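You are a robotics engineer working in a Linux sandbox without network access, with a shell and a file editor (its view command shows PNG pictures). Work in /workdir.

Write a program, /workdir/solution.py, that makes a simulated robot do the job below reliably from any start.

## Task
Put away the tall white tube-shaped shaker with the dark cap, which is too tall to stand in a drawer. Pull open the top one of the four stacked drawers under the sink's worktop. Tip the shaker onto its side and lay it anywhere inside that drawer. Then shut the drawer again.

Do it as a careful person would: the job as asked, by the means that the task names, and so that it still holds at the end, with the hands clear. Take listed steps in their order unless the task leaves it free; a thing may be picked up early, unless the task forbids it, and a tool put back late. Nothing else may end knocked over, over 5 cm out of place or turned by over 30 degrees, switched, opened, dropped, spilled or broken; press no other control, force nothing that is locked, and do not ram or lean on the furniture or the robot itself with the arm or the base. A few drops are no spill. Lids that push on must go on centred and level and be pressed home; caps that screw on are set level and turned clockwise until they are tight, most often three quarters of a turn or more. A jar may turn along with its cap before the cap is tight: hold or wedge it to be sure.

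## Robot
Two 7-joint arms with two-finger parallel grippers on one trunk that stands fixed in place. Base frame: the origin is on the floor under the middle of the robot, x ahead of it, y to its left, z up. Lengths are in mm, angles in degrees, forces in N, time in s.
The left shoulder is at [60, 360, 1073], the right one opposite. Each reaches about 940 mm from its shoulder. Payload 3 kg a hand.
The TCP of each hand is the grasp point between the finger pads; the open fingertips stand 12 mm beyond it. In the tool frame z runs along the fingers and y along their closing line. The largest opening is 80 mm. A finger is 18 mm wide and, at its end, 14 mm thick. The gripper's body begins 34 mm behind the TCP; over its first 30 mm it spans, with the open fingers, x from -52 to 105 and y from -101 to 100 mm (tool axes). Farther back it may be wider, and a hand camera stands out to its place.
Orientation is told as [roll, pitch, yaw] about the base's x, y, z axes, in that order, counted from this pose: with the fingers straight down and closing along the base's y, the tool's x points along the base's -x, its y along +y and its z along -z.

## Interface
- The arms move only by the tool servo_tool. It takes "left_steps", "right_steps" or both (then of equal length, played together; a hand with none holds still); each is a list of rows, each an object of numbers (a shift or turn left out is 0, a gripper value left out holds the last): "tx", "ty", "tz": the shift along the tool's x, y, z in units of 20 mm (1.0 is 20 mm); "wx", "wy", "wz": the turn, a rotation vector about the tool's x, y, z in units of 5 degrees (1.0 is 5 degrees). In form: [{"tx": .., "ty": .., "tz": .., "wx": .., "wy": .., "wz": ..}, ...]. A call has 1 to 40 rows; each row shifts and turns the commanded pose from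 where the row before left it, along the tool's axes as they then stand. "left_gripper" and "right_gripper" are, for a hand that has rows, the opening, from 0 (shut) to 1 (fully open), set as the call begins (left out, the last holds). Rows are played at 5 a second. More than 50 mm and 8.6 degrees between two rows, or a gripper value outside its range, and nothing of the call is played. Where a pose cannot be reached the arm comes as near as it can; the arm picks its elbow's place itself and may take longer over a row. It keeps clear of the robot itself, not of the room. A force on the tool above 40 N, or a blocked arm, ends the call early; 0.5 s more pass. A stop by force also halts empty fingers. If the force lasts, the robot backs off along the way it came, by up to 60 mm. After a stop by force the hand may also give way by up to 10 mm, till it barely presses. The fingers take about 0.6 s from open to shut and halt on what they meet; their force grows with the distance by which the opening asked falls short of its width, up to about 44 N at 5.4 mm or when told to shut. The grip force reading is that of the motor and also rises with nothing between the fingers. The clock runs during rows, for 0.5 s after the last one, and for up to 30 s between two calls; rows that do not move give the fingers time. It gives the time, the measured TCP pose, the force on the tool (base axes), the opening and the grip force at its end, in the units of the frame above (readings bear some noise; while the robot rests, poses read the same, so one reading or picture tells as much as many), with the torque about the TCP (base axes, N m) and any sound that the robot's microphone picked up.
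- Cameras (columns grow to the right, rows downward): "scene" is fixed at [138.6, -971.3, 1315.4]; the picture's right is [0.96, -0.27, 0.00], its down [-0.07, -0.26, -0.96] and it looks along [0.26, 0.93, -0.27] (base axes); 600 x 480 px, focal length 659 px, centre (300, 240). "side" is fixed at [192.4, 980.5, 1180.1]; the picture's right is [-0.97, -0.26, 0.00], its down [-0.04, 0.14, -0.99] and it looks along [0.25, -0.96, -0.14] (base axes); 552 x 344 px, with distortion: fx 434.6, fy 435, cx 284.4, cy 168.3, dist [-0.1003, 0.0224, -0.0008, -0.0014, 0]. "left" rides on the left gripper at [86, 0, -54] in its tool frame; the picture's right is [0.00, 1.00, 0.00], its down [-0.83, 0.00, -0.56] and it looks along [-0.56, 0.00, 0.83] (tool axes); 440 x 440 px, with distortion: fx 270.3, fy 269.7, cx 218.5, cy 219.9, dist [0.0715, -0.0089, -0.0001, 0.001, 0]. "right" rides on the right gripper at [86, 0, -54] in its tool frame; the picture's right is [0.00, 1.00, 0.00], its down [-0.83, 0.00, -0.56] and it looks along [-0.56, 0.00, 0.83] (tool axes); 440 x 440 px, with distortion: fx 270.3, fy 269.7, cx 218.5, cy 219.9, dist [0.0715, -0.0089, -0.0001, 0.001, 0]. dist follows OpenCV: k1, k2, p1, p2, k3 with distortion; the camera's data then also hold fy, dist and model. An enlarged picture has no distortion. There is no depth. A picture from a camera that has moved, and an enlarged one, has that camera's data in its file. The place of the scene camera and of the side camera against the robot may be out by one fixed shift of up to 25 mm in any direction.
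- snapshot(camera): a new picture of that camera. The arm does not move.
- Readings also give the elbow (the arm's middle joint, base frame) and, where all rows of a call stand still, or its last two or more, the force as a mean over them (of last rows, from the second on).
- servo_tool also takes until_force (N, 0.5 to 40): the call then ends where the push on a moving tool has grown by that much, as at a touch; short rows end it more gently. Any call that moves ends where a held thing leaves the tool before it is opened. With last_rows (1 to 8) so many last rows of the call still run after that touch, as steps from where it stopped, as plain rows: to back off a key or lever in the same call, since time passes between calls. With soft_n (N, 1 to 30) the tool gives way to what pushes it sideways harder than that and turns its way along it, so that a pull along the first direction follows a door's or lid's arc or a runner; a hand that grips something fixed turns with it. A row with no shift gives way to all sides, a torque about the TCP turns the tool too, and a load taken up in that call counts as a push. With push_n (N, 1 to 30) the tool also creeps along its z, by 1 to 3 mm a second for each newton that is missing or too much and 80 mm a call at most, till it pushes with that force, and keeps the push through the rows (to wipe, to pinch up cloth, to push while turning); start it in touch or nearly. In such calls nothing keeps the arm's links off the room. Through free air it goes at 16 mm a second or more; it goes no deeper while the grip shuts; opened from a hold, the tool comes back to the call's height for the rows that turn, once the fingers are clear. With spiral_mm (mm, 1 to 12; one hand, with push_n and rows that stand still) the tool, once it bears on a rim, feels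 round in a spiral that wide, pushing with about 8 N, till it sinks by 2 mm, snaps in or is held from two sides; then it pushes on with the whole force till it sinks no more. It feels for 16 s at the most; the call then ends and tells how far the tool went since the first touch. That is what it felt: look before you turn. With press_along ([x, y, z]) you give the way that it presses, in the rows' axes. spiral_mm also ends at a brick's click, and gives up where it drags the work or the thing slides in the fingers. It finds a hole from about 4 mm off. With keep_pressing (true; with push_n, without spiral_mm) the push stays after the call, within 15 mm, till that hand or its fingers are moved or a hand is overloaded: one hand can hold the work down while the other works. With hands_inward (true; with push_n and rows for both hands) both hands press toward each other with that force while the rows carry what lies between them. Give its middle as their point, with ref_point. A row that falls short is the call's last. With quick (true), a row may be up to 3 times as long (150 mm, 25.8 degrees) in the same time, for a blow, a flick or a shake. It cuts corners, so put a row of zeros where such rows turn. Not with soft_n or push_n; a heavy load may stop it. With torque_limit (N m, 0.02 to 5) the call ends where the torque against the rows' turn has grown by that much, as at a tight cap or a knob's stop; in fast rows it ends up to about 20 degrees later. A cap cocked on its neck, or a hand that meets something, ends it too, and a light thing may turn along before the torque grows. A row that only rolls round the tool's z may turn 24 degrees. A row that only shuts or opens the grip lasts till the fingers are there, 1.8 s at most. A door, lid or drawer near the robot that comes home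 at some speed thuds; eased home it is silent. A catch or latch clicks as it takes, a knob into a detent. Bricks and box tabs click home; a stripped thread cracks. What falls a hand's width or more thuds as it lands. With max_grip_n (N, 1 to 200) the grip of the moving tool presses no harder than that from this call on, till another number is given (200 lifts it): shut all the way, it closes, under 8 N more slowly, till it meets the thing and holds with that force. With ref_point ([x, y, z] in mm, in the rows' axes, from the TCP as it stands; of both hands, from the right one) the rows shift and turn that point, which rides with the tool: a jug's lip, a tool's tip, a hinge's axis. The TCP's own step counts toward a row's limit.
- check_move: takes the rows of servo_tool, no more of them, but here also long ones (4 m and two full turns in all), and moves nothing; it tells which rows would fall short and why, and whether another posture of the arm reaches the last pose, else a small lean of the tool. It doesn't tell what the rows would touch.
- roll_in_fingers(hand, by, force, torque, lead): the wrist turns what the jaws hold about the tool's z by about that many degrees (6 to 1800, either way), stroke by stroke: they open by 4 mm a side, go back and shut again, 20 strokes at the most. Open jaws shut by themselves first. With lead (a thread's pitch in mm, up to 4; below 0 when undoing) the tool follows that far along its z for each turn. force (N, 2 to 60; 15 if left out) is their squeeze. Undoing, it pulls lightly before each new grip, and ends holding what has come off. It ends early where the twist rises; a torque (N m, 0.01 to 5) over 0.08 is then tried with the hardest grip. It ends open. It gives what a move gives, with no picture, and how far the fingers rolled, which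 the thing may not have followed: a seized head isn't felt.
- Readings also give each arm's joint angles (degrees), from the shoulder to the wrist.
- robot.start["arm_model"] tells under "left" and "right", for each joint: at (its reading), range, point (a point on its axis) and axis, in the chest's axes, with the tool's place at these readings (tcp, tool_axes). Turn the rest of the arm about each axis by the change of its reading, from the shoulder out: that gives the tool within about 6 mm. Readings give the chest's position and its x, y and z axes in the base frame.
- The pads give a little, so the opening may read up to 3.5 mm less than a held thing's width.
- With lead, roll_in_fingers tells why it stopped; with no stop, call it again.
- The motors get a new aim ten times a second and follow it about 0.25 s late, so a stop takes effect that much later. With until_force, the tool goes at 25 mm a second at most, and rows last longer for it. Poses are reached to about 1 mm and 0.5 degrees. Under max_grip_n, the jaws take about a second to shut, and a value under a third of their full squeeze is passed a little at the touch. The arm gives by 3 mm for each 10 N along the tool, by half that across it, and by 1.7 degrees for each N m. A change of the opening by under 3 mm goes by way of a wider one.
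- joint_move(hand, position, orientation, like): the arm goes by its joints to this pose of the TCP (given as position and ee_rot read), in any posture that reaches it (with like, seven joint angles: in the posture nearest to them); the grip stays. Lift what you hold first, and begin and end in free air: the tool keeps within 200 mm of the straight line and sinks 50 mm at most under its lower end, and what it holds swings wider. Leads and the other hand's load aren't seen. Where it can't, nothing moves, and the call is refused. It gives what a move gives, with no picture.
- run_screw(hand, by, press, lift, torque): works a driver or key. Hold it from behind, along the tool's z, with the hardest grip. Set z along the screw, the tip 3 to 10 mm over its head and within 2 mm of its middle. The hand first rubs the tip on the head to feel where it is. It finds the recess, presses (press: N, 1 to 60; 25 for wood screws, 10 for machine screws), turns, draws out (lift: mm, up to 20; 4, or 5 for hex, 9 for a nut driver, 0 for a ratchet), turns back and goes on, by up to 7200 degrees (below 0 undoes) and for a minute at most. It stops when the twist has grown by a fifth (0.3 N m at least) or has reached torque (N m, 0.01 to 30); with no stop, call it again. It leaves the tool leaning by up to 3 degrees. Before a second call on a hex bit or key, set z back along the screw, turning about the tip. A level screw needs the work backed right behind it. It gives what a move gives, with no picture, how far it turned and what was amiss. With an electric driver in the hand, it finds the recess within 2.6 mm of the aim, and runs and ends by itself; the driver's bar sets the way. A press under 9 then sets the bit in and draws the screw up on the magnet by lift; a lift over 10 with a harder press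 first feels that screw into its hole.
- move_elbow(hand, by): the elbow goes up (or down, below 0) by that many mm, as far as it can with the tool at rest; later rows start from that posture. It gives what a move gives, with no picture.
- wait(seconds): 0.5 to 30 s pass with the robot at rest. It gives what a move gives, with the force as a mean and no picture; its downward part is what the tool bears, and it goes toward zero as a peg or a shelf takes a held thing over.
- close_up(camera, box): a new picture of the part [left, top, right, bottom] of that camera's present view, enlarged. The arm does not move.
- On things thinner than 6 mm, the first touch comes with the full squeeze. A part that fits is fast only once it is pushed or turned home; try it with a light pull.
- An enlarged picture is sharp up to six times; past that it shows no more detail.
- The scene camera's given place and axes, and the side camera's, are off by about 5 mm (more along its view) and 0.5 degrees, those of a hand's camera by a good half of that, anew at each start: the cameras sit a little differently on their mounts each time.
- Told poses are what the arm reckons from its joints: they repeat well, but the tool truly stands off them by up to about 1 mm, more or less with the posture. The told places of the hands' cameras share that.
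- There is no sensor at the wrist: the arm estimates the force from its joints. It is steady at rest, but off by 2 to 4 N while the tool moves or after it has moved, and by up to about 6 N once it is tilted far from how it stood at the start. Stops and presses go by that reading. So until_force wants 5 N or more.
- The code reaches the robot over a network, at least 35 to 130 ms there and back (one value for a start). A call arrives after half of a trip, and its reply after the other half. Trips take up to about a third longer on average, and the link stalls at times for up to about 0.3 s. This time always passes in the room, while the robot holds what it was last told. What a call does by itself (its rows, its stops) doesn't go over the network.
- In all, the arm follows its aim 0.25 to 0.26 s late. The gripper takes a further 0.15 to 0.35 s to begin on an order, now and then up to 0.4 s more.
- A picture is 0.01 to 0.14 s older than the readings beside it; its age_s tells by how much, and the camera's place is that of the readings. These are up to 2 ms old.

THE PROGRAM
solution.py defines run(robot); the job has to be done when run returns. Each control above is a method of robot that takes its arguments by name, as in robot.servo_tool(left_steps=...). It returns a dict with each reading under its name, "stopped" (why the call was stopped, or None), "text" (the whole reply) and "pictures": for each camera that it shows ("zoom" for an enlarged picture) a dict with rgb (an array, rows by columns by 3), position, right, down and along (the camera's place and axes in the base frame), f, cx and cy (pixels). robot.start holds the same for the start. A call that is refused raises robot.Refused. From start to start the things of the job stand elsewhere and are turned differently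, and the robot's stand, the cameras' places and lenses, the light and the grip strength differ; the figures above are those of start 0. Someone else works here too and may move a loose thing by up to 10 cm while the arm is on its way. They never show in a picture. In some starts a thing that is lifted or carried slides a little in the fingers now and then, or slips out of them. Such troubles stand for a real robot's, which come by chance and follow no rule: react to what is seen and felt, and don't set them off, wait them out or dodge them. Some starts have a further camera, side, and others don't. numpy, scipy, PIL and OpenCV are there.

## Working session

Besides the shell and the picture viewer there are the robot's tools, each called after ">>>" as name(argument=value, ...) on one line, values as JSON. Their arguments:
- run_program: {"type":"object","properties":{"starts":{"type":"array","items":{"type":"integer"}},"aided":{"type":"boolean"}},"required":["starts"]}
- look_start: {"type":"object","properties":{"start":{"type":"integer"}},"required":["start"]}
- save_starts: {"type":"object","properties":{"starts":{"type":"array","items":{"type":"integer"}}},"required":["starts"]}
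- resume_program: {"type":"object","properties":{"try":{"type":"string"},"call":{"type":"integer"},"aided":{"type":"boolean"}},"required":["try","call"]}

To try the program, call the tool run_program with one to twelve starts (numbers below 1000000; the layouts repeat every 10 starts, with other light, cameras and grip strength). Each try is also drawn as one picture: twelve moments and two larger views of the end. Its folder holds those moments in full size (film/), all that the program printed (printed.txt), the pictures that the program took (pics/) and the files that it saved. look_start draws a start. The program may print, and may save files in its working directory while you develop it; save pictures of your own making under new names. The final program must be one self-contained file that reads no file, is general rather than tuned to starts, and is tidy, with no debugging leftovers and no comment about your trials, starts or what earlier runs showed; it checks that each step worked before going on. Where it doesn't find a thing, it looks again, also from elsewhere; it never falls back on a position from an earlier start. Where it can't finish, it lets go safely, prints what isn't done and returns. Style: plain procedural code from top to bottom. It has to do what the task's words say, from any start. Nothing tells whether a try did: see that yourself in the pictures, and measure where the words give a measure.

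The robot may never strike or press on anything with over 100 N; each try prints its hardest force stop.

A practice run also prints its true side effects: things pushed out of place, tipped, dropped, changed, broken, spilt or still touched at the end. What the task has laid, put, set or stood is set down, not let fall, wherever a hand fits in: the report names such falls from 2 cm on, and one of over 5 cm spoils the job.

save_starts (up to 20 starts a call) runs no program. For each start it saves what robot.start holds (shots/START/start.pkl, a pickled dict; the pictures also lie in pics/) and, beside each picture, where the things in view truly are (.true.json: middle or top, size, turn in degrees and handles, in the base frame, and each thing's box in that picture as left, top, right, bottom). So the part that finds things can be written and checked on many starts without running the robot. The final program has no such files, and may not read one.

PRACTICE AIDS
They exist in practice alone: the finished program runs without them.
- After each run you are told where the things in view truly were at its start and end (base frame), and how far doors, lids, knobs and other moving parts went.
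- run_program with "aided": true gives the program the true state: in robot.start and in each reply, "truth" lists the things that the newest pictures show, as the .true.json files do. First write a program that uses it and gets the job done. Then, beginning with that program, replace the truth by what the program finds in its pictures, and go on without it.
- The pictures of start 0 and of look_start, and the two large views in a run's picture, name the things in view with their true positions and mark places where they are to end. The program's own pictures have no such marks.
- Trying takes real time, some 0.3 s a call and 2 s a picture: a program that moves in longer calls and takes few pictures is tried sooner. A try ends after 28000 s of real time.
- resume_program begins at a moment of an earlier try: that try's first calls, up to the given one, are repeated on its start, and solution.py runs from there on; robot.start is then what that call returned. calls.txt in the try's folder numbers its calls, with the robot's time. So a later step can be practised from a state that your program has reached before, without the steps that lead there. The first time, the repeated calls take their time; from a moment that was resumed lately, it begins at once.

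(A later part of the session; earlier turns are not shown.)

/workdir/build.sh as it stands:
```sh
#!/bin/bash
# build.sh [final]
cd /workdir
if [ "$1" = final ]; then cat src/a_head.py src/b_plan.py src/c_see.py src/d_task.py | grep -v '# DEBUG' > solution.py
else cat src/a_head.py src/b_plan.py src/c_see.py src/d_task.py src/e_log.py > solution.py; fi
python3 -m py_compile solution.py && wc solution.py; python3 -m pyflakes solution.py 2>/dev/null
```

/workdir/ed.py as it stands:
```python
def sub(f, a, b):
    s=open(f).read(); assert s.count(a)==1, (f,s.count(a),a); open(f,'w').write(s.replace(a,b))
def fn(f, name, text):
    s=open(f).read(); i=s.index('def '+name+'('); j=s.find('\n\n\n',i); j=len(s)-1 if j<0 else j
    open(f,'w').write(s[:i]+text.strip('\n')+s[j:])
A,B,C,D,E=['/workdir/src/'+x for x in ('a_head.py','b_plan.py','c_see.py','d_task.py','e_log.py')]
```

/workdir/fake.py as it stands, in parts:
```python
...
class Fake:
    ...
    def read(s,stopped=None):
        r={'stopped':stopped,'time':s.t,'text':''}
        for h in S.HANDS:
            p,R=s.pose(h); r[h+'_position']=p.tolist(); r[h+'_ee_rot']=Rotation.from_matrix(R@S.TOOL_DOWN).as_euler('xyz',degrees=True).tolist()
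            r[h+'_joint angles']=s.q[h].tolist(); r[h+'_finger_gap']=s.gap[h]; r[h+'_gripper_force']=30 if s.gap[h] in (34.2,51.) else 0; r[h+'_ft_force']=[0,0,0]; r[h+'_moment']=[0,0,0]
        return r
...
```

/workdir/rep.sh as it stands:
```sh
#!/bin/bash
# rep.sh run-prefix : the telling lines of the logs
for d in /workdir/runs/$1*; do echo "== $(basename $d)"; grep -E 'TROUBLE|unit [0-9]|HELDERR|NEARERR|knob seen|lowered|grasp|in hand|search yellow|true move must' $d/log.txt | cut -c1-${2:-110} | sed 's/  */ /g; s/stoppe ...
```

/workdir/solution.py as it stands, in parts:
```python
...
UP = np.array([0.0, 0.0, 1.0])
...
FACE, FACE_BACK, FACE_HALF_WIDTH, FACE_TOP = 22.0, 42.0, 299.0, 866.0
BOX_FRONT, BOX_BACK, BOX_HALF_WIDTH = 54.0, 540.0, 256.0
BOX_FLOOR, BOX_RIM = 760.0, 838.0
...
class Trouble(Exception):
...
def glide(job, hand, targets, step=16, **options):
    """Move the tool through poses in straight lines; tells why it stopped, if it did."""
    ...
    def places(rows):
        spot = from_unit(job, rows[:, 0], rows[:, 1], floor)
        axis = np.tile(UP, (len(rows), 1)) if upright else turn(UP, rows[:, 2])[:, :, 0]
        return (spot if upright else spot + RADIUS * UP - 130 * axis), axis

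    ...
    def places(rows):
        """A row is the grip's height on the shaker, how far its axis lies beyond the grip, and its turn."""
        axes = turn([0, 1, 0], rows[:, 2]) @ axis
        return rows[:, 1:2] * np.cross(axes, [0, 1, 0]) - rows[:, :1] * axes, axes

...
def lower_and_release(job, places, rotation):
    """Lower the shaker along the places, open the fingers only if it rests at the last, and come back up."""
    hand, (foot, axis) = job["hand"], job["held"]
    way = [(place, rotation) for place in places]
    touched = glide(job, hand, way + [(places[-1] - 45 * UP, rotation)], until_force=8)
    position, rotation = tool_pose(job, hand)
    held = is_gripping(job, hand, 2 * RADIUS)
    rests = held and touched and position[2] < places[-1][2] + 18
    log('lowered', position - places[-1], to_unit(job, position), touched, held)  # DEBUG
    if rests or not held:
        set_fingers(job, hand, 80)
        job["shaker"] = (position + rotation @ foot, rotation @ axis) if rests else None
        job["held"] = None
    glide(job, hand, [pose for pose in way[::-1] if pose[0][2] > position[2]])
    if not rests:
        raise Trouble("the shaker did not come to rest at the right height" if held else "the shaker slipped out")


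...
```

```bash
cd /workdir && ./rep.sh 015; grep -n "stop" runs/015_start85/log.txt | head; grep -B8 -A6 -n "force" runs/015_start85/log.txt | grep -v until_force | head -60
```

```text
== 015_start80
unit 4 [594.9 -28.7 0.1] [220.9 66. ];unit 4 [596.8 -28.2 0.2] [285.8 206.5];S 2  [133.6 144.8]  1.22;K left -0.0 -2.6 -0.8 0.70;K left -149.5 -152.5 -0.3 0.68;K left -149.5 -153.5 0.4 0.66;K left -299.5 -304.2 0.4 0.64;S 2  [134.8 144.5]  1.23;grasp left 280.0 0.0 88.0 [1. 0.2 0. ] {'left': np.float64(9.86525371429318), 'right': np.float64(11.642;S 1  [132.8 143.7]  0.80;NEARERR [-0. 0.6 -2.1] jar [ 3.3 -1.4];S 1  [135.8 144.2]  0.85;NEARERR [-0. 0.8 1. ] jar [ 3.3 -1.4];S 1  [134.1 144.1]  0.81;NEARERR [ 0. 0.5 -0.7] jar [ 3.3 -1.4];in hand [87.9 1.8 0. ] [86.7 1.8 -1.3] 1.67;true held [-87.9 0.4 2.6] [100. -0. 0.] HELDERR 3.1;in hand [86.7 1.8 0. ] [90.4 1.2 -1.7] 1.22;true held [-88.8 -0.2 2.8] [100. 0.3 -0.3] HELDERR 6.6;lowered [0.9 0.2 0.8] [-132.6 0.2 789.6] ;S 2 False 760.0 [-79.4 -70.5 787. ] [-65.2 75.8 0. ] 1.05;K left -299.5 -302.3 1.0 0.57;K left -150.1 -154.1 0.3 0.65;K left -150.1 -152.9 0.8 0.63;K left 0.3 -3.3 -0.2 0.65;
== 015_start81
unit 4 [ 665.5 -180.3 0.6] [287.2 126.8];unit 4 [ 646.3 -177.8 -0. ] [258.2 179.7];S 2  [258.8 203.3]  1.35;K left -0.0 -1.0 -0.5 0.77;K left -298.5 -299.8 -0.4 0.73;S 2  [258.5 203.1]  1.38;grasp left 280.0 0.0 88.0 [1. 0.2 0. ] {'left': np.float64(13.950900862436535), 'right': np.float64(11.97;S 1  [258.5 206.9]  0.77;NEARERR [-0. -2.3 -0.6] jar [4.7 0.8];S 1  [259.6 205.7]  0.85;NEARERR [-0. -0.9 0.2] jar [4.7 0.8];S 1  [259.6 205.7]  0.85;NEARERR [-0. -0.9 0.2] jar [4.7 0.8];in hand [87.2 1.4 0. ] [86.9 0.9 -0.6] 1.63;true held [-87.4 -0.6 2.1] [100. 0.6 -0.4] HELDERR 2.1;in hand [86.9 0.9 0. ] [87.4 0.9 -0.3] 1.40;true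 held [-85.3 -0.6 3.2] [100. 0.2 -0.6] HELDERR 4.1;lowered [-0.6 0.5 0.9] [-131.1 -49.5 788.8] ;S 2 False 760.0 [-181.4 -119.3 787. ] [64.5 76.4 0. ] 1.10;K left -298.5 -300.8 -1.4 0.64;K left -150.6 -153.1 -0.7 0.68;K left -150.6 -152.1 -2.3 0.75;K left -0.0 -0.8 -2.6 0.75;
== 015_start82
unit 4 [681.3 520.6 45.3] [207.6 80.9];unit 4 [684.3 507.2 44.7] [141.5 161.6];S 2  [ 50.3 -60.]  1.42;K left -0.0 3.2 -4.3 0.78;K left -299.3 -299.0 -4.8 0.80;S 2  [ 51.4 -59.3]  1.40;grasp left 320.0 0.0 88.0 [0.6 0.8 0. ] {'left': np.float64(9.709614564753965), 'right': 500};S 1  [ 55.1 -60.7]  0.84;NEARERR [ 0. -0.5 -0.6] jar [-2.9 -1.5];S 1  [ 52.5 -62.5]  0.78;NEARERR [ 0. 0.7 -3.5] jar [-2.9 -1.5];S 1  [ 55.5 -61.7]  0.71;NEARERR [-0. 0.5 -0.4] jar [-2.9 -1.5];in hand [88.4 2.4 0. ] [101.4 1.1 0.2] 1.35;true held [-104.7 1. 2.7] [100. -1.1 -0.8] HELDERR 3.6;in hand [101.4 1.1 0. ] [106.1 0.3 -2.1] 1.49;true held [-105.4 1. 1.5] [100. -1.1 -0.4] HELDERR 4.8;lowered [ 0.8 -0.4 -0.9] [-133. -0.9 787.2] ;S 2 False 760.0 [-62.6 -78.4 787. ] [-100. -1. 0.] 1.06;K left -299.3 -298.1 -4.8 0.77;K left 0.9 3.1 -4.1 0.79;
== 015_start83
unit 3 [ 492.3 -129.3 0.6] [153.6 62.7];unit 4 [ 493.2 -128.8 0.2] [223.2 160.5];S 2  [357.9 341.3]  1.03;K left -0.0 1.0 -0.4 0.72;K left -147.9 -147.0 0.3 0.73;K left -147.9 -148.6 0.8 0.80;K left -299.5 -300.5 0.9 0.38;S 2  [356.4 342.2]  1.05;grasp left 290.0 0.0 88.0 [0.9 0.4 0. ] {'left': np.float64(11.487275784609706), 'right': np.float64(28.93;S 1  [363.2 341.2]  0.69;NEARERR [-0. -1. -0.4] jar None;S 1  [363.1 339.9]  0.80;NEARERR [-0. 0.1 -1. ] jar [-2.2 0.1];S 1  [362.9 339.9]  0.85;NEARERR [-0. 0. -1.2] jar [-2.2 0.1];in hand [88.1 2.5 0. ] [85.3 2.1 0.2] 1.45;true held [-88.1 0.3 4. ] [100. -0. -0.2] HELDERR 3.3;in hand [85.3 2.1 0. ] [87.6 2.1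 -1.1] 1.62;true held [-88.6 0.8 3.7] [100. -0.5 -0.3] HELDERR 3.3;lowered [-0.2 -1.2 0.8] [-131.7 -51.2 789.9] ;S 2 False 760.0 [-188.5 -120.2 787. ] [65.2 75.8 0. ] 0.75;K left -299.5 -296.7 0.1 0.25;K left -299.5 -296.7 0.1 0.25;K left -151.3 -151.5 0.8 0.74;K left -151.3 -150.6 0.8 0.73;K left -0.6 0.5 0.5 0.71;
== 015_start84
unit 4 [ 542.4 -177. -0.1] [344.1 149. ];unit 4 [ 544.3 -177.6 -0.1] [288.9 162.9];S 2  [340.9 248.7]  1.22;K left -0.0 -1.6 -1.3 0.76;K left -149.1 -150.4 -1.4 0.81;K left -149.1 -151.9 -0.6 0.51;K left -299.2 -301.8 -1.8 0.50;S 2  [342.4 249.2]  1.16;grasp left 290.0 0.0 88.0 [0.9 0.4 0. ] {'left': np.float64(12.89401816031661), 'right': np.float64(27.946;S 1  [342.4 248.5]  0.69;NEARERR [ 0. -0.8 -1.6] jar [-1.8 0.8];S 1  [342.1 247.]  0.77;NEARERR [ 0. 0.4 -2.4] jar [-1.8 0.8];S 1  [343.6 247.6]  0.75;NEARERR [ 0. 0.5 -0.8] jar [-1.8 0.8];in hand [87.7 2.1 0. ] [99.5 1.7 0.1] 1.33;true held [-104.1 -1.7 2.7] [100. 1.2 -0.5] HELDERR 5.0;in hand [99.5 1.7 0. ] [104.2 0.8 -1.5] 1.45;true held [-103.3 -1.3 0.5] [100. 1.5 1.1] HELDERR 2.8;lowered [ 0.3 0.8 -0.5] [-132.9 0.8 788.2] ;S 2 False 760.0 [-197.1 -80.6 787. ] [63.9 76.9 0. ] 0.97;K left -299.2 -301.8 0.5 0.53;K left -149.6 -152.9 -0.3 0.47;K left -149.6 -151.1 -1.5 0.79;K left 0.5 -1.6 -1.2 0.79;
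== 015_start85
unit 4 [685.9 500.6 44.5] [218.3 33.9];unit 4 [689.4 504.1 44.7] [149.6 147.3];S 2  [257.4 148.3]  1.18;K left -0.0 2.5 -0.0 0.80;K left -299.5 -298.7 -0.5 0.85;S 2  [251.3 147.3]  1.23;grasp left 330.0 0.0 88.0 [0.4 0.9 0. ] {'left': np.float64(9.881546275096383), 'right': 500};S 1  [256.1 150.9]  0.79;NEARERR [ 0. -0. -3.9] jar [-2.9 -5.2];S 1  [253.4 149.3]  0.83;NEARERR [ 0. 0.6 -6.9] jar [-2.9 -5.2];S 1  [259.1 151.]  0.78;NEARERR [-0. 0.9 -1. ] jar [-2.9 -5.2];in hand [87.9 1.9 0. ] [89. 1.9 -2.4] 1.44;true held [-87.7 -0.7 2.6] [100. 0. 0.] HELDERR 4.7;in hand [89. 1.9 0. ] [96.3 1.8 -1.2] 1.33;true held [-95.2 0.3 2.6] [100. 0.3 0.5] HELDERR 6.9;in hand [96.3 1.8 0. ] [95.4 1. 0.3] 1.52;true held [-94.3 -0.8 3.1] [100. 1. -0.1] HELDERR 7.7;lowered [1.3 0.6 0.7] [-134.1 -0.5 789.5] ;S 2 False 760.0 [-68.4 -67.1 787. ] [-100. -1.7 0. ] 0.88;K left -299.5 -299.4 0.1 0.87;K left 1.3 1.5 0.8 0.85;
== 015_start86
unit 4 [ 836.2 -127.8 -0.2] [245.4 174.5];unit 4 [ 841.3 -130. -0.3] [184.2 181.7];S 2  [ 51.7 152.1]  1.21;K right -0.0 1.6 0.9 0.76;K right -298.8 -297.8 -0.9 0.76;S 2  [ 53.3 151.]  1.23;grasp left 200.0 0.0 88.0 [ 0.4 -0.9 0. ] {'left': np.float64(16.849384571033987), 'right': np.float64(10;S 1  [ 54.7 153.6]  0.81;NEARERR [-0. 1.5 0. ] jar None;S 1  [ 55.1 154.2]  0.79;NEARERR [-0. 0.9 -0.3] jar None;S 1  [ 55.3 154.]  0.73;NEARERR [-0. 0.8 -0.1] jar None;in hand [88.5 1.2 0. ] [85.9 0.7 0.6] 1.58;true held [-88.2 0.4 -0. ] [100. -0.2 0.3] HELDERR 2.6;in hand [85.9 0.7 0. ] [89.8 7.4 3.6] 1.54;true held [-91.1 -0.2 -0.6] [100. 0.5 1.6] HELDERR 14.5;in hand [89.8 7.4 0. ] [91. 6.1 0.1] 1.53;true held [-91.5 -1.1 -1.2] [100. 0.7 -0.1] HELDERR 13.8;lowered [ 1.8 0.7 -6.7] [-123. 50.7 787.7] ;S 2 False 760.0 [-57.8 110.2 787. ] [-76.4 -64.5 0.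 ] 1.48;K right -298.8 -299.1 -0.4 0.77;K right 0.8 -0.0 0.7 0.71;
== 015_start87
unit 4 [ 545.7 -173.3 -0.2] [292.3 45.2];unit 4 [ 545.9 -173.7 -0.1] [265.3 130.2];S 2  [203. 322.2]  1.14;K left -0.0 -2.0 -3.1 0.61;K left -149.0 -149.9 -4.3 0.69;K left -149.0 -150.6 -2.0 0.50;K left -299.5 -300.9 -6.1 0.48;S 2  [202.9 321.7]  1.18;grasp left 290.0 0.0 88.0 [0.9 0.4 0. ] {'left': np.float64(12.986650708680683), 'right': np.float64(28.17;S 1  [204.9 320.7]  0.72;NEARERR [-0. -1. -3.3] jar [-1.9 2.2];S 1  [204.7 320.8]  0.79;NEARERR [-0. -1.1 -3.4] jar [-1.9 2.2];S 1  [207.1 321.2]  0.80;NEARERR [-0. -0.5 -1.1] jar [-1.9 2.2];in hand [88.7 2.6 0. ] [87.7 2.6 -1.3] 1.37;true held [-88.5 0.1 3.8] [100. 0. -0.] HELDERR 3.2;in hand [87.7 2.6 0. ] [89.3 1.3 -1.9] 1.57;true held [-89.2 -0.3 2.4] [100. -0. 1.1] HELDERR 6.1;lowered [-0.3 -0.5 1. ] [-131.8 -0.5 790.6] ;S 2 False 760.0 [-189.8 -70.2 787. ] [63.1 77.6 0. ] 0.89;K left -299.5 -301.3 -2.5 0.47;K left -150.8 -152.8 -2.0 0.45;K left -150.8 -151.9 -4.2 0.67;K left -1.2 -3.2 -3.8 0.66;
== 015_start88
unit 4 [ 562.9 -125. -41.6] [182.5 18.5];unit 4 [543.1 -89.6 -44.4] [130.6 158. ];S 2  [242.8 169.9]  0.96;K left -0.0 -5.2 1.8 0.64;K left -255.4 -257.7 2.4 0.60;S 2  [242. 167.7]  1.04;grasp right 330.0 12.0 118.0 [ 0.4 0.9 -0.2] {'left': np.float64(65.80816177653543), 'right': np.float64(;S 1  [242.2 168.]  0.78;NEARERR [-0.1 -0.2 -0.3] jar [-4.3 4. ];S 1  [241.9 168.3]  0.75;NEARERR [ 0. -0.4 0. ] jar [-4.3 4. ];S 1  [242.3 168.1]  0.82;NEARERR [-0.1 -0. -0.3] jar [-4.3 4. ];in hand [117.9 2.1 0. ] [116.3 3. -0.5] 0.92;true held [-114. -1. 27.3] [ 97.7 0.5 -21.1] HELDERR 1.5;in hand [116.3 3. 0. ] [115.5 4.9 1. ] 1.48;true held [-111.5 -1.5 35. ] [ 96.6 0. -25.7] HELDERR 5.2;lowered [-0.9 -0.1 1.2] [-100. 99.3 791.2] ;S 2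 False 760.0 [-21.6 185.4 787. ] [-100. -0.1 0. ] 1.35;K left -255.4 -259.8 3.5 0.67;K left 1.0 -4.6 -0.3 0.58;
== 015_start89
unit 4 [ 694.3 -123.7 0.1] [219.4 221.4];unit 4 [ 692.5 -126.5 -0. ] [239.5 201. ];S 2  [196.6 299.2]  1.01;K left -0.0 -1.7 -3.1 0.67;K left -299.7 -300.5 -2.7 0.68;S 2  [197.5 299.]  0.99;grasp left 220.0 0.0 88.0 [ 0.7 -0.7 0. ] {'left': np.float64(13.08546031056917), 'right': np.float64(9.3;S 1  [205.1 300.1]  0.79;NEARERR [-0. -0.1 -0.7] jar [-6.6 1.1];S 1  [206.7 298.6]  0.80;NEARERR [ 0. -0.2 1.5] jar [-6.6 1.1];S 1  [205.1 299.6]  0.76;NEARERR [ 0. 0.2 -0.4] jar [-6.6 1.1];in hand [88.3 2. 0. ] [87.6 1.2 -1. ] 1.70;true held [-88.3 0.6 1.2] [100. -0.8 1. ] HELDERR 2.0;in hand [87.6 1.2 0. ] [85.9 1.5 0.2] 1.86;true held [-87.8 0.9 1.5] [100. -1. 1.] HELDERR 2.6;lowered [ 0.3 -0.8 0.5] [-111.4 -0.8 788.7] ;S 2 False 760.0 [-24.2 -6.3 787. ] [-100. 1.5 0. ] 1.03;K left -299.7 -298.3 -1.4 0.70;K left 0.0 0.9 -2.2 0.65;
110:14.0    91.8 servo_tool left {'left_steps': 20, 'until_force': 8} [594.4 409.4 789.5] gap 52.4 34.9 [-0.2, 0.2, -0.2] stopped in row 18 (left hand): the force on the tool passed its limit at 40 N (the reading
111:14.0 lowered [1.3 0.6 0.7] [-134.1   -0.5  789.5] stopped in row 18 (left hand): the force on the tool passed its limit at 40 N (the readings are from after the stop); the commanded pose is now the measured one True
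132:15.5    125.4 servo_tool left {'left_steps': 13, 'until_force': 18} [690.7 507.4 795. ] gap 34.6 22.6 [4.2, -6.4, -1.2] stopped in row 13 (left hand): the force on the tool changed by as much as was asked; the 
27-3.2 search yellow 2 True 910.0 [257.4 148.3 910. ] [  0.   0. 100.] 1.18
28-3.8 plan the knob 323 21.0 left 212 [  -5.2   57.1   12.8  114.9 -129.9  107.    17.1] True
29-3.8    route left room 125.6 35.3 37.4 at 214 [[-18.9, -47.0, 5.0, 131.2, -4.9, 70.8, 19.7], [-7.4, -13.7, 10.4, 125.9, -34.6, 83.8, 15.7], [-14.8, 10.6, 12.9, 123.4, -59.2, 83.8, 16.6], [-6.4, 35.6, 21.3, 125.3, -93.9, 100.7, 13.6], [-5.2, 57.1, 12.8, 114.9, -129.9, 107.0, 17.1]]
30-3.8    20.4 servo_tool left {'left_steps': 7, 'left_gripper': 0.75} [657.  461.8 782.8] gap 60.0 0.1 [0.5, -6.0, -3.4] 
31-3.8 picture 9 left
32-3.9 pads left [-2.8 -2.3  5.6] 0.65
33-3.9 knob seen left -0.0 2.5 -0.0 0.80
34-3.9    21.5 servo_tool left {'left_steps': 2} [671.2 478.8 787.9] gap 60.0 0.1 [1.3, -5.9, -3.6] 
36-3.9    26.7 servo_tool left {'left_steps': 7, 'left_gripper': 0.0, 'soft_n': 6, 'max_grip_n': 24} [691.5 507.8 795. ] gap 34.6 21.7 [-1.2, -1.6, -3.2] 
37-3.9    31.9 servo_tool left {'left_steps': 23, 'soft_n': 8} [497.  314.2 795.1] gap 34.6 21.7 [-3.2, 0.3, -2.9] 
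39-3.9    37.0 servo_tool left {'left_steps': 7, 'left_gripper': 0.75} [479.2 296.5 795. ] gap 59.7 0.0 [1.6, -6.5, -4.3] 
40-3.9    38.4 servo_tool left {'left_steps': 4} [451.7 248.8 781.8] gap 59.7 0.1 [2.2, -5.6, -4.6] 
41-3.9 picture 10 left
42-4.0 pads left [-3.  -2.5  5.7] 0.63
43-4.0 knob seen left -299.5 -298.7 -0.5 0.85
44-4.0    40.9 servo_tool left {'left_steps': 7, 'left_gripper': 1.0} [451.7 248.9 781.8] gap 79.4 0.0 [1.6, -6.1, -4.0] 
--
102-13.2 plan the drawer 1523 0.2 left 3 [-23.8   7.8  19.  125.3  -3.7  50.9  -2.5] True
103-13.2    route left room 47.8 34.0 48.6 at 59 [[-24.0, 7.3, 19.0, 126.2, -3.4, 49.4, -2.6], [-27.7, 15.1, 15.2, 125.1, 9.7, 65.7, -3.3], [-26.8, 8.5, 14.6, 129.2, 0.8, 57.2, -10.0], [-11.7, 13.4, 14.3, 121.4, 5.3, 58.9, -13.5], [-23.8, 7.8, 19.0, 125.3, -3.7, 50.9, -2.5]]
104-13.2 picture 23 left
105-13.3 picture 24 right
106-13.3 pads right [ 2.8 -0.8 -3.5] 0.87
107-14.0 in hand [96.3  1.8  0. ] [95.4  1.   0.3] 1.52
108-14.0    held [-95.3   0.   -4.5] [99.8  0.   5.8]
109-14.0    true held [-94.3  -0.8   3.1] [100.    1.   -0.1] HELDERR 7.7
111:14.0 lowered [1.3 0.6 0.7] [-134.1   -0.5  789.5] stopped in row 18 (left hand): the force on the tool passed its limit at 40 N (the readings are from after the stop); the commanded pose is now the measured one True
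112-14.0    94.1 servo_tool left {'left_steps': 7, 'left_gripper': 1.0} [593.5 409.  789. ] gap 80.2 0.0 [-0.3, 0.2, -1.1] 
113-14.0    97.9 servo_tool left {'left_steps': 16} [593.8 408.7 963.7] gap 80.2 0.0 [-1.2, -0.4, -2.3] 
114-14.0    true move garlic powder shaker [603.0, 409.0, 960.0] [604.0, 409.0, 786.0] 90
115-14.0 picture 25 left
116-14.0 pads left [-2.2 -1.1  6.2] 0.85
117-14.1 picture 26 right
--
121-14.8    route left room 91.9 91.9 102.0 at 0 [[-21.9, 7.7, 17.1, 125.3, -3.4, 50.8, -2.8], [-24.9, -45.7, 16.6, 130.2, -12.9, 72.7, 1.4]]
122-15.4 plan the knob 279 21.1 left 212 [ 22.9  56.2  22.5 127.9 -90.2 122.4  32.9] True
123-15.4    route left room 107.2 37.4 37.4 at 238 [[-23.6, -45.5, 15.8, 130.2, -13.8, 72.9, 2.3], [-7.5, -16.9, 23.9, 141.6, -44.3, 86.8, 8.0], [6.9, 5.7, 19.5, 141.5, -64.7, 105.2, 18.0], [22.8, 29.4, 34.5, 136.2, -76.4, 110.3, 29.5], [22.9, 56.2, 22.5, 127.9, -90.2, 122.4, 32.9]]
124-15.4    110.9 servo_tool left {'left_steps': 7, 'left_gripper': 0.75} [444.2 250.6 783. ] gap 60.0 0.0 [1.4, -4.9, -2.6] 
125-15.4 picture 27 left
126-15.5 pads left [-3.2 -2.7  5.8] 0.62
127-15.5 knob seen left -299.5 -299.4 0.1 0.87
128-15.5    112.0 servo_tool left {'left_steps': 2} [457.6 267.6 787.5] gap 60.0 0.1 [2.3, -6.7, -3.6] 
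130-15.5    117.0 servo_tool left {'left_steps': 7, 'left_gripper': 0.0, 'soft_n': 6, 'max_grip_n': 24} [477.6 295.  795.3] gap 34.6 22.4 [-2.0, -3.0, -2.6] 
131-15.5    122.2 servo_tool left {'left_steps': 23, 'soft_n': 8} [671.4 488.2 795.3] gap 34.6 22.9 [2.9, -9.1, 1.3] 
133-15.5    127.7 servo_tool left {'left_steps': 7, 'left_gripper': 0.75} [688.  509.1 793.7] gap 59.7 0.1 [2.4, -5.8, -4.0] 
134-15.5    129.1 servo_tool left {'left_steps': 4} [660.3 463.6 780.8] gap 59.7 0.1 [2.3, -5.1, -3.7] 
135-15.5    true move garlic powder shaker [604.0, 409.0, 786.0] [816.0, 617.0, 786.0] 90
136-15.5 picture 28 left
137-15.6 pads left [-2.5 -2.7  5.7] 0.65
138-15.6 knob seen left 1.3 1.5 0.8 0.85
```

```bash
cd /workdir && cat > e31.py <<'EOF'
from ed import *
sub(D,'''    touched = glide(job, hand, way + [(places[-1] - 45 * UP, rotation)], until_force=8)
''','''    touched = (glide(job, hand, way[:-1], until_force=8)
               or glide(job, hand, [way[-1], (places[-1] - 45 * UP, rotation)], step=2.5, until_force=8))
''')
EOF
python3 e31.py && ./build.sh final && awk 'length>120' solution.py | head; grep -n -i -E "log|debug|truth|pickle|open\(" solution.py; python3 - <<'EOF'
import re,ast
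s=open('/workdir/solution.py').read()
t=ast.parse(s)
names=[]
for n in t.body:
    if isinstance(n,ast.Assign):
        for x in ast.walk(n.targets[0]):
            if isinstance(x,ast.Name): names.append(x.id)
    if isinstance(n,(ast.FunctionDef,ast.ClassDef)): names.append(n.name)
for n in names:
    c=len(re.findall(r'\b'+n+r'\b',s))
    if c<2: print('unused',n)
EOF
python3 -m pyflakes solution.py; python3 -m pycodestyle --max-line-length=120 solution.py 2>&1 | head
```

```text
 1141  7282 56484 solution.py
616:            "blue": np.log(blue + 40) / 0.3, "dark": -np.log(light + 20) / 0.3, "orange": (red - blue) / light / 0.35,
unused BOX_BACK
unused run
python3.13: No module named pycodestyle
python3.13: No module named pyflakes
```

```bash
cd /workdir && cat > e32.py <<'EOF'
from ed import *
sub(A,"BOX_FRONT, BOX_BACK, BOX_HALF_WIDTH = 54.0, 540.0, 256.0","BOX_FRONT, BOX_HALF_WIDTH = 54.0, 256.0")
EOF
python3 e32.py && ./build.sh final; cat > lint.py <<'EOF'
import ast,builtins,symtable
s=open('/workdir/solution.py').read()
t=ast.parse(s)
top=symtable.symtable(s,'s','exec')
G={x.get_name() for x in top.get_symbols() if x.is_assigned() or x.is_imported()}|set(dir(builtins))
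def walk(tb):
    for x in tb.get_symbols():
        if x.is_global() and x.get_name() not in G: print('undefined',tb.get_name(),x.get_name())
    for c in tb.get_children(): walk(c)
walk(top)
for f in ast.walk(t):
    if isinstance(f,ast.FunctionDef):
        st={n.id for n in ast.walk(f) if isinstance(n,ast.Name) and isinstance(n.ctx,ast.Store)}|{a.arg for a in f.args.args}
        ld={n.id for n in ast.walk(f) if isinstance(n,ast.Name) and isinstance(n.ctx,ast.Load)}
        for n in st-ld-{'_'}: print('unused local',f.name,n)
EOF
python3 lint.py
```

```text
 1141  7280 56467 solution.py
```

>>> run_program(starts=[100,101,102,103,104,105,106,107,108,109,1238,4563])

```text
start 100: the program ran to its end; ended at 223 s after 129 calls; force stops 0; side effects: none; picture: runs/016_start100/film.png
truly, at the start (base frame, mm): top sink unit drawer middle [825.0, -29.0, 778.0], slid to 0.0 (shut 0.0, open 475.0); garlic powder shaker middle [731.0, 117.0, 994.0], turned 116.0 degrees; garlic shaker flip lid middle [732.0, 118.0, 1084.0], turned to -0.0 degrees (shut 0.0, open 135.0); garlic shaker cap middle [731.0, 117.0, 1071.0], turned 116.0 degrees; lid middle [800.0, -43.0, 993.0], turned 90.0 degrees; mustard jar middle [800.0, -43.0, 953.0], turned 90.0 degrees
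truly, at the end (base frame, mm): top sink unit drawer middle [825.0, -29.0, 778.0], slid to 0.1 (shut 0.0, open 475.0); garlic powder shaker middle [768.0, -32.0, 787.0], turned -141.0 degrees
truly, parts that move: top sink unit drawer slides from 0 (shut) to 475 (open) mm: 0 at the start, 0 to 299.5 on the way, 0.1 at the end; garlic shaker flip lid turns from 0 (shut) to 135 (open) degrees: -0 at the start, -0 to -0 on the way, -0 at the end; second sink unit drawer slides from 0 (shut) to 475 (open) mm: 0 at the start, 0 to 0 on the way, 0 at the end; third sink unit drawer slides from 0 (shut) to 475 (open) mm: 0 at the start, 0 to 0 on the way, 0 at the end
The shaker lies in the top drawer, and the drawer is shut.

start 101: the program ran to its end; ended at 197 s after 114 calls; force stops 0; side effects: none; picture: runs/016_start101/film.png
truly, at the start (base frame, mm): top sink unit drawer middle [875.0, -178.0, 778.0], slid to 0.0 (shut 0.0, open 475.0); garlic powder shaker middle [906.0, 27.0, 994.0], turned 41.0 degrees; garlic shaker flip lid middle [907.0, 26.0, 1084.0], turned to -0.0 degrees (shut 0.0, open 135.0); garlic shaker cap middle [906.0, 27.0, 1071.0], turned 41.0 degrees
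truly, at the end (base frame, mm): top sink unit drawer middle [875.0, -178.0, 778.0], slid to 0.1 (shut 0.0, open 475.0); garlic powder shaker middle [800.0, -274.0, 786.0], turned 139.0 degrees
truly, parts that move: top sink unit drawer slides from 0 (shut) to 475 (open) mm: 0 at the start, 0 to 299.8 on the way, 0.1 at the end; garlic shaker flip lid turns from 0 (shut) to 135 (open) degrees: -0 at the start, -0 to -0 on the way, 0 at the end; second sink unit drawer slides from 0 (shut) to 475 (open) mm: 0 at the start, 0 to 0 on the way, 0 at the end; third sink unit drawer slides from 0 (shut) to 475 (open) mm: 0 at the start, 0 to 0 on the way, 0 at the end
The shaker lies in the top drawer, and the drawer is shut.

start 102: the program ran to its end; ended at 140 s after 82 calls; force stops 0; side effects: none; picture: runs/016_start102/film.png
truly, at the start (base frame, mm): top sink unit drawer middle [851.0, 669.0, 778.0], slid to 0.0 (shut 0.0, open 475.0); garlic powder shaker middle [767.0, 503.0, 994.0], turned 32.0 degrees
truly, at the end (base frame, mm): top sink unit drawer middle [851.0, 669.0, 778.0], slid to 0.0 (shut 0.0, open 475.0); garlic powder shaker middle [812.0, 625.0, 786.0], turned 89.0 degrees
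truly, parts that move: top sink unit drawer slides from 0 (shut) to 475 (open) mm: 0 at the start, 0 to 299.3 on the way, 0 at the end; garlic shaker flip lid turns from 0 (shut) to 135 (open) degrees: -0 at the start, -0 to -0 on the way, 0 at the end; second sink unit drawer slides from 0 (shut) to 475 (open) mm: 0 at the start, 0 to 0 on the way, 0 at the end; third sink unit drawer slides from 0 (shut) to 475 (open) mm: 0 at the start, 0 to 0 on the way, 0 at the end
The shaker lies in the top drawer, and the drawer is shut.

start 103: the program ran to its end; ended at 462 s after 273 calls; force stops 0; side effects: none; picture: runs/016_start103/film.png
truly, at the start (base frame, mm): top sink unit drawer middle [725.0, -129.0, 778.0], slid to 0.0 (shut 0.0, open 475.0); garlic powder shaker middle [856.0, 213.0, 994.0], turned 70.0 degrees; garlic shaker flip lid middle [857.0, 213.0, 1084.0], turned to -0.0 degrees (shut 0.0, open 135.0); garlic shaker cap middle [856.0, 213.0, 1071.0], turned 70.0 degrees; lid middle [888.0, -230.0, 993.0], turned 90.0 degrees
truly, at the end (base frame, mm): top sink unit drawer middle [725.0, -129.0, 778.0], slid to 0.1 (shut 0.0, open 475.0); garlic powder shaker middle [679.0, -140.0, 786.0], turned 140.0 degrees
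truly, parts that move: top sink unit drawer slides from 0 (shut) to 475 (open) mm: 0 at the start, 0 to 301.9 on the way, 0.1 at the end; garlic shaker flip lid turns from 0 (shut) to 135 (open) degrees: -0 at the start, -0 to -0 on the way, 0 at the end; second sink unit drawer slides from 0 (shut) to 475 (open) mm: 0 at the start, 0 to 0 on the way, 0 at the end; third sink unit drawer slides from 0 (shut) to 475 (open) mm: 0 at the start, 0 to 0 on the way, 0 at the end; tap spout turns from 0 (shut) to 60 (open) degrees: 0 at the start, 0 to 0 on the way, 0 at the end; tap lever turns from 0 (shut) to 40 (open) degrees: -0 at the start, -0 to -0 on the way, -0 at the end
Trouble: the hand met something before it was at the knob.
Trouble: the drawer is still 5 mm out.
The shaker lies in the top drawer, and the drawer is shut.

start 104: the program ran to its end; ended at 218 s after 130 calls; force stops 0; side effects: none; picture: runs/016_start104/film.png
truly, at the start (base frame, mm): top sink unit drawer middle [775.0, -179.0, 778.0], slid to 0.0 (shut 0.0, open 475.0); garlic powder shaker middle [889.0, 70.0, 994.0], turned 36.0 degrees; garlic shaker flip lid middle [890.0, 69.0, 1084.0], turned to -0.0 degrees (shut 0.0, open 135.0); garlic shaker cap middle [889.0, 70.0, 1071.0], turned 36.0 degrees; lid middle [909.0, -280.0, 993.0], turned 90.0 degrees
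truly, at the end (base frame, mm): top sink unit drawer middle [775.0, -179.0, 778.0], slid to 0.1 (shut 0.0, open 475.0); garlic powder shaker middle [713.0, -333.0, 786.0], turned 141.0 degrees
truly, parts that move: top sink unit drawer slides from 0 (shut) to 475 (open) mm: 0 at the start, 0 to 298.9 on the way, 0.1 at the end; garlic shaker flip lid turns from 0 (shut) to 135 (open) degrees: -0 at the start, -0 to -0 on the way, 0 at the end; second sink unit drawer slides from 0 (shut) to 475 (open) mm: 0 at the start, 0 to 0 on the way, 0 at the end; third sink unit drawer slides from 0 (shut) to 475 (open) mm: 0 at the start, 0 to 0 on the way, 0 at the end
The shaker lies in the top drawer, and the drawer is shut.

start 105: the program ran to its end; ended at 135 s after 79 calls; force stops 0; side effects: none; picture: runs/016_start105/film.png
truly, at the start (base frame, mm): top sink unit drawer middle [851.0, 669.0, 778.0], slid to 0.0 (shut 0.0, open 475.0); garlic powder shaker middle [767.0, 795.0, 994.0], turned 78.0 degrees
truly, at the end (base frame, mm): top sink unit drawer middle [851.0, 669.0, 778.0], slid to 0.1 (shut 0.0, open 475.0); garlic powder shaker middle [809.0, 630.0, 786.0], turned -90.0 degrees
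truly, parts that move: top sink unit drawer slides from 0 (shut) to 475 (open) mm: 0 at the start, 0 to 299.8 on the way, 0.1 at the end; garlic shaker flip lid turns from 0 (shut) to 135 (open) degrees: -0 at the start, -0 to -0 on the way, -0 at the end; second sink unit drawer slides from 0 (shut) to 475 (open) mm: 0 at the start, 0 to 0 on the way, 0 at the end; third sink unit drawer slides from 0 (shut) to 475 (open) mm: 0 at the start, 0 to 0 on the way, 0 at the end; tap lever turns from 0 (shut) to 40 (open) degrees: -0 at the start, -0 to -0 on the way, -0 at the end; tap spout turns from 0 (shut) to 60 (open) degrees: 0 at the start, 0 to 0 on the way, 0 at the end
The shaker lies in the top drawer, and the drawer is shut.

start 106: the program ran to its end; ended at 149 s after 90 calls; force stops 0; side effects: none; picture: runs/016_start106/film.png
truly, at the start (base frame, mm): top sink unit drawer middle [1075.0, -128.0, 778.0], slid to 0.0 (shut 0.0, open 475.0); garlic powder shaker middle [898.0, 24.0, 994.0], turned -22.0 degrees; garlic shaker flip lid middle [898.0, 23.0, 1084.0], turned to -0.0 degrees (shut 0.0, open 135.0); garlic shaker cap middle [898.0, 24.0, 1071.0], turned -22.0 degrees
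truly, at the end (base frame, mm): top sink unit drawer middle [1075.0, -128.0, 778.0], slid to 0.6 (shut 0.0, open 475.0); garlic powder shaker middle [1010.0, -73.0, 786.0], turned -50.0 degrees
truly, parts that move: top sink unit drawer slides from 0 (shut) to 475 (open) mm: 0 at the start, 0 to 299.3 on the way, 0.6 at the end; garlic shaker flip lid turns from 0 (shut) to 135 (open) degrees: -0 at the start, -0 to -0 on the way, 0 at the end; second sink unit drawer slides from 0 (shut) to 475 (open) mm: 0 at the start, 0 to 0 on the way, 0 at the end; third sink unit drawer slides from 0 (shut) to 475 (open) mm: 0 at the start, 0 to 0 on the way, 0 at the end
The shaker lies in the top drawer, and the drawer is shut.

start 107: the program ran to its end; ended at 220 s after 130 calls; force stops 0; side effects: none; picture: runs/016_start107/film.png
truly, at the start (base frame, mm): top sink unit drawer middle [775.0, -178.0, 778.0], slid to 0.0 (shut 0.0, open 475.0); garlic powder shaker middle [755.0, 147.0, 994.0], turned 123.0 degrees; garlic shaker flip lid middle [756.0, 148.0, 1084.0], turned to -0.0 degrees (shut 0.0, open 135.0); garlic shaker cap middle [755.0, 147.0, 1071.0], turned 123.0 degrees; lid middle [750.0, -86.0, 993.0], turned 90.0 degrees; mustard jar middle [750.0, -86.0, 953.0], turned 90.0 degrees
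truly, at the end (base frame, mm): top sink unit drawer middle [775.0, -178.0, 778.0], slid to 0.0 (shut 0.0, open 475.0); garlic powder shaker middle [708.0, -187.0, 786.0], turned 138.0 degrees
truly, parts that move: top sink unit drawer slides from 0 (shut) to 475 (open) mm: 0 at the start, 0 to 298.9 on the way, 0 at the end; garlic shaker flip lid turns from 0 (shut) to 135 (open) degrees: -0 at the start, -0 to -0 on the way, -0 at the end; second sink unit drawer slides from 0 (shut) to 475 (open) mm: 0 at the start, 0 to 0 on the way, 0 at the end; third sink unit drawer slides from 0 (shut) to 475 (open) mm: 0 at the start, 0 to 0 on the way, 0 at the end
The shaker lies in the top drawer, and the drawer is shut.

start 108: the program ran to its end; ended at 146 s after 85 calls; force stops 0; side effects: none; picture: runs/016_start108/film.png
truly, at the start (base frame, mm): top sink unit drawer middle [705.0, -250.0, 778.0], slid to 0.0 (shut 0.0, open 475.0); garlic powder shaker middle [834.0, -139.0, 994.0], turned -39.0 degrees; lid middle [715.0, -205.0, 993.0], turned 45.0 degrees; mustard jar middle [715.0, -205.0, 953.0], turned 45.0 degrees; garlic shaker flip lid middle [834.0, -140.0, 1084.0], turned to -0.0 degrees (shut 0.0, open 135.0); garlic shaker cap middle [834.0, -139.0, 1071.0], turned -39.0 degrees
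truly, at the end (base frame, mm): top sink unit drawer middle [705.0, -250.0, 778.0], slid to 0.1 (shut 0.0, open 475.0); garlic powder shaker middle [766.0, -138.0, 786.0], turned 90.0 degrees
truly, parts that move: top sink unit drawer slides from 0 (shut) to 475 (open) mm: 0 at the start, 0 to 254.5 on the way, 0.1 at the end; garlic shaker flip lid turns from 0 (shut) to 135 (open) degrees: -0 at the start, -0 to -0 on the way, 0 at the end; second sink unit drawer slides from 0 (shut) to 475 (open) mm: 0 at the start, 0 to 0 on the way, 0 at the end; third sink unit drawer slides from 0 (shut) to 475 (open) mm: 0 at the start, 0 to 0 on the way, 0 at the end
The shaker lies in the top drawer, and the drawer is shut.

start 109: the program ran to its end; ended at 154 s after 90 calls; force stops 0; side effects: none; picture: runs/016_start109/film.png
truly, at the start (base frame, mm): top sink unit drawer middle [925.0, -128.0, 778.0], slid to 0.0 (shut 0.0, open 475.0); garlic powder shaker middle [898.0, 173.0, 994.0], turned -93.0 degrees; garlic shaker flip lid middle [897.0, 173.0, 1084.0], turned to -0.0 degrees (shut 0.0, open 135.0); garlic shaker cap middle [898.0, 173.0, 1071.0], turned -93.0 degrees
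truly, at the end (base frame, mm): top sink unit drawer middle [925.0, -128.0, 778.0], slid to -0.0 (shut 0.0, open 475.0); garlic powder shaker middle [859.0, -130.0, 786.0], turned -40.0 degrees
truly, parts that move: top sink unit drawer slides from 0 (shut) to 475 (open) mm: 0 at the start, 0 to 298.8 on the way, -0 at the end; garlic shaker flip lid turns from 0 (shut) to 135 (open) degrees: -0 at the start, -0 to -0 on the way, 0 at the end; second sink unit drawer slides from 0 (shut) to 475 (open) mm: 0 at the start, 0 to 0 on the way, 0 at the end; third sink unit drawer slides from 0 (shut) to 475 (open) mm: 0 at the start, 0 to 0 on the way, 0 at the end
The shaker lies in the top drawer, and the drawer is shut.

start 1238: the program ran to its end; ended at 147 s after 87 calls; force stops 0; side effects: none; picture: runs/016_start1238/film.png
truly, at the start (base frame, mm): top sink unit drawer middle [705.0, -250.0, 778.0], slid to 0.0 (shut 0.0, open 475.0); garlic powder shaker middle [834.0, -139.0, 994.0], turned -39.0 degrees; lid middle [715.0, -205.0, 993.0], turned 45.0 degrees; mustard jar middle [715.0, -205.0, 953.0], turned 45.0 degrees; garlic shaker flip lid middle [834.0, -140.0, 1084.0], turned to -0.0 degrees (shut 0.0, open 135.0); garlic shaker cap middle [834.0, -139.0, 1071.0], turned -39.0 degrees
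truly, at the end (base frame, mm): top sink unit drawer middle [705.0, -250.0, 778.0], slid to 0.0 (shut 0.0, open 475.0); garlic powder shaker middle [758.0, -122.0, 786.0], turned 90.0 degrees
truly, parts that move: top sink unit drawer slides from 0 (shut) to 475 (open) mm: 0 at the start, 0 to 257.4 on the way, 0 at the end; garlic shaker flip lid turns from 0 (shut) to 135 (open) degrees: -0 at the start, -0 to -0 on the way, 0 at the end; second sink unit drawer slides from 0 (shut) to 475 (open) mm: 0 at the start, 0 to 0 on the way, 0 at the end; third sink unit drawer slides from 0 (shut) to 475 (open) mm: 0 at the start, 0 to 0 on the way, 0 at the end
The shaker lies in the top drawer, and the drawer is shut.

start 4563: the program ran to its end; ended at 217 s after 132 calls; force stops 0; side effects: none; picture: runs/016_start4563/film.png
truly, at the start (base frame, mm): top sink unit drawer middle [725.0, -128.0, 778.0], slid to 0.0 (shut 0.0, open 475.0); garlic powder shaker middle [856.0, 213.0, 994.0], turned 70.0 degrees; garlic shaker flip lid middle [857.0, 213.0, 1084.0], turned to -0.0 degrees (shut 0.0, open 135.0); garlic shaker cap middle [856.0, 213.0, 1071.0], turned 70.0 degrees
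truly, at the end (base frame, mm): top sink unit drawer middle [725.0, -128.0, 778.0], slid to 0.0 (shut 0.0, open 475.0); garlic powder shaker middle [629.0, -139.0, 786.0], turned 141.0 degrees
truly, parts that move: top sink unit drawer slides from 0 (shut) to 475 (open) mm: 0 at the start, 0 to 299.4 on the way, 0 at the end; garlic shaker flip lid turns from 0 (shut) to 135 (open) degrees: -0 at the start, -0 to -0 on the way, 0 at the end; second sink unit drawer slides from 0 (shut) to 475 (open) mm: 0 at the start, 0 to 0 on the way, 0 at the end; third sink unit drawer slides from 0 (shut) to 475 (open) mm: 0 at the start, 0 to 0 on the way, 0 at the end; tap lever turns from 0 (shut) to 40 (open) degrees: -0 at the start, -0 to -0 on the way, -0 at the end; tap spout turns from 0 (shut) to 60 (open) degrees: 0 at the start, 0 to 0 on the way, 0 at the end
The shaker lies in the top drawer, and the drawer is shut.
```

```bash
cd /workdir && cp solution.py old/final1.py && ls runs/016_start103 runs/016_start103/pics | head -100; grep -v joint_move runs/016_start103/calls.txt | cut -c1-170 | head -150
```

```text
runs/016_start103:
calls.txt
film
film.png
pics
printed.txt
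solution.py

runs/016_start103/pics:
000_left.json
000_left.png
000_right.json
000_right.png
000_scene.json
000_scene.png
000_side.json
000_side.png
005_left.json
005_left.png
006_right.json
006_right.png
010_left.json
010_left.png
011_right.json
011_right.png
022_left.json
022_left.png
033_left.json
033_left.png
050_left.json
050_left.png
060_left.json
060_left.png
061_right.json
061_right.png
080_left.json
080_left.png
105_left.json
105_left.png
106_right.json
106_right.png
115_left.json
115_left.png
123_left.json
123_left.png
124_right.json
124_right.png
129_left.json
129_left.png
130_right.json
130_right.png
133_left.json
133_left.png
134_right.json
134_right.png
136_left.json
136_left.png
137_right.json
137_right.png
141_left.json
141_left.png
142_right.json
142_right.png
149_left.json
149_left.png
150_right.json
150_right.png
156_left.json
156_left.png
157_right.json
157_right.png
170_left.json
170_left.png
179_left.json
179_left.png
195_left.json
195_left.png
204_left.json
204_left.png
220_left.json
220_left.png
229_left.json
229_left.png
245_left.json
245_left.png
254_left.json
254_left.png
275_left.json
275_left.png
284_left.json
284_left.png
300_left.json
300_left.png
308_left.json
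308_left.png
4 7.7 s snapshot
5 7.9 s snapshot
8 11.5 s snapshot
9 11.7 s snapshot
17 24.8 s servo_tool
18 24.9 s snapshot
19 26.1 s servo_tool
20 28.1 s servo_tool
21 31.1 s servo_tool
22 34.0 s servo_tool
23 36.4 s servo_tool
24 39.9 s servo_tool
25 41.3 s servo_tool
26 41.4 s snapshot
27 43.8 s servo_tool
38 63.9 s servo_tool
39 64.1 s snapshot
40 65.2 s servo_tool
41 67.2 s servo_tool
42 70.2 s servo_tool
43 73.1 s servo_tool
44 75.5 s servo_tool
45 77.9 s servo_tool
46 79.4 s servo_tool
47 79.5 s snapshot
48 79.7 s snapshot
49 82.3 s servo_tool
62 104.9 s servo_tool
63 105.0 s snapshot
64 106.2 s servo_tool
65 107.9 s servo_tool
66 109.9 s servo_tool
67 111.3 s servo_tool
68 115.0 s wait
69 117.2 s servo_tool
70 118.4 s servo_tool
82 138.2 s servo_tool
83 138.3 s snapshot
84 138.5 s snapshot
85 139.7 s servo_tool
86 141.7 s servo_tool
87 144.7 s servo_tool
88 145.6 s servo_tool
89 147.6 s servo_tool
90 150.4 s servo_tool
91 151.9 s servo_tool
92 152.0 s snapshot
93 154.5 s servo_tool
99 162.5 s snapshot
100 162.7 s snapshot
104 170.6 s snapshot
105 170.8 s snapshot
106 174.3 s servo_tool
107 174.4 s snapshot
108 174.7 s snapshot
109 176.5 s servo_tool
110 176.7 s snapshot
111 177.1 s snapshot
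112 179.0 s servo_tool
113 181.6 s servo_tool
114 183.0 s servo_tool
115 183.2 s snapshot
116 183.4 s snapshot
122 192.8 s snapshot
123 192.9 s snapshot
124 200.8 s servo_tool
125 203.6 s servo_tool
126 206.0 s servo_tool
127 209.8 s servo_tool
128 209.9 s snapshot
129 210.2 s snapshot
139 227.8 s servo_tool
140 227.9 s snapshot
141 229.0 s servo_tool
142 231.0 s servo_tool
143 234.4 s servo_tool
144 237.3 s servo_tool
145 239.7 s servo_tool
146 242.6 s servo_tool
147 244.0 s servo_tool
148 244.1 s snapshot
149 246.7 s servo_tool
161 267.1 s servo_tool
162 267.3 s snapshot
163 268.4 s servo_tool
164 270.4 s servo_tool
165 273.3 s servo_tool
166 276.4 s servo_tool
167 279.1 s servo_tool
168 281.5 s servo_tool
169 283.0 s servo_tool
170 283.1 s snapshot
171 285.6 s servo_tool
184 306.2 s servo_tool
185 306.3 s snapshot
186 307.5 s servo_tool
187 309.5 s servo_tool
188 312.3 s servo_tool
189 313.2 s servo_tool
190 314.7 s servo_tool
191 317.5 s servo_tool
192 319.0 s servo_tool
193 319.1 s snapshot
194 321.4 s servo_tool
207 345.0 s servo_tool
208 345.2 s snapshot
209 347.1 s servo_tool
210 349.1 s servo_tool
211 352.1 s servo_tool
212 352.9 s servo_tool
213 354.5 s servo_tool
214 356.9 s servo_tool
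215 358.4 s servo_tool
216 358.5 s snapshot
217 361.2 s servo_tool
223 374.7 s wait
224 376.7 s servo_tool
225 378.5 s servo_tool
234 395.4 s servo_tool
235 395.5 s snapshot
236 396.6 s servo_tool
237 398.6 s servo_tool
238 401.7 s servo_tool
239 402.5 s servo_tool
240 404.0 s servo_tool
241 406.4 s servo_tool
242 407.9 s servo_tool
243 408.0 s snapshot
244 410.9 s servo_tool
257 435.4 s servo_tool
258 435.5 s snapshot
259 436.6 s servo_tool
260 438.7 s servo_tool
261 441.7 s servo_tool
262 442.6 s servo_tool
263 444.1 s servo_tool
264 446.6 s servo_tool
265 448.0 s servo_tool
266 448.1 s snapshot
267 450.6 s servo_tool
```

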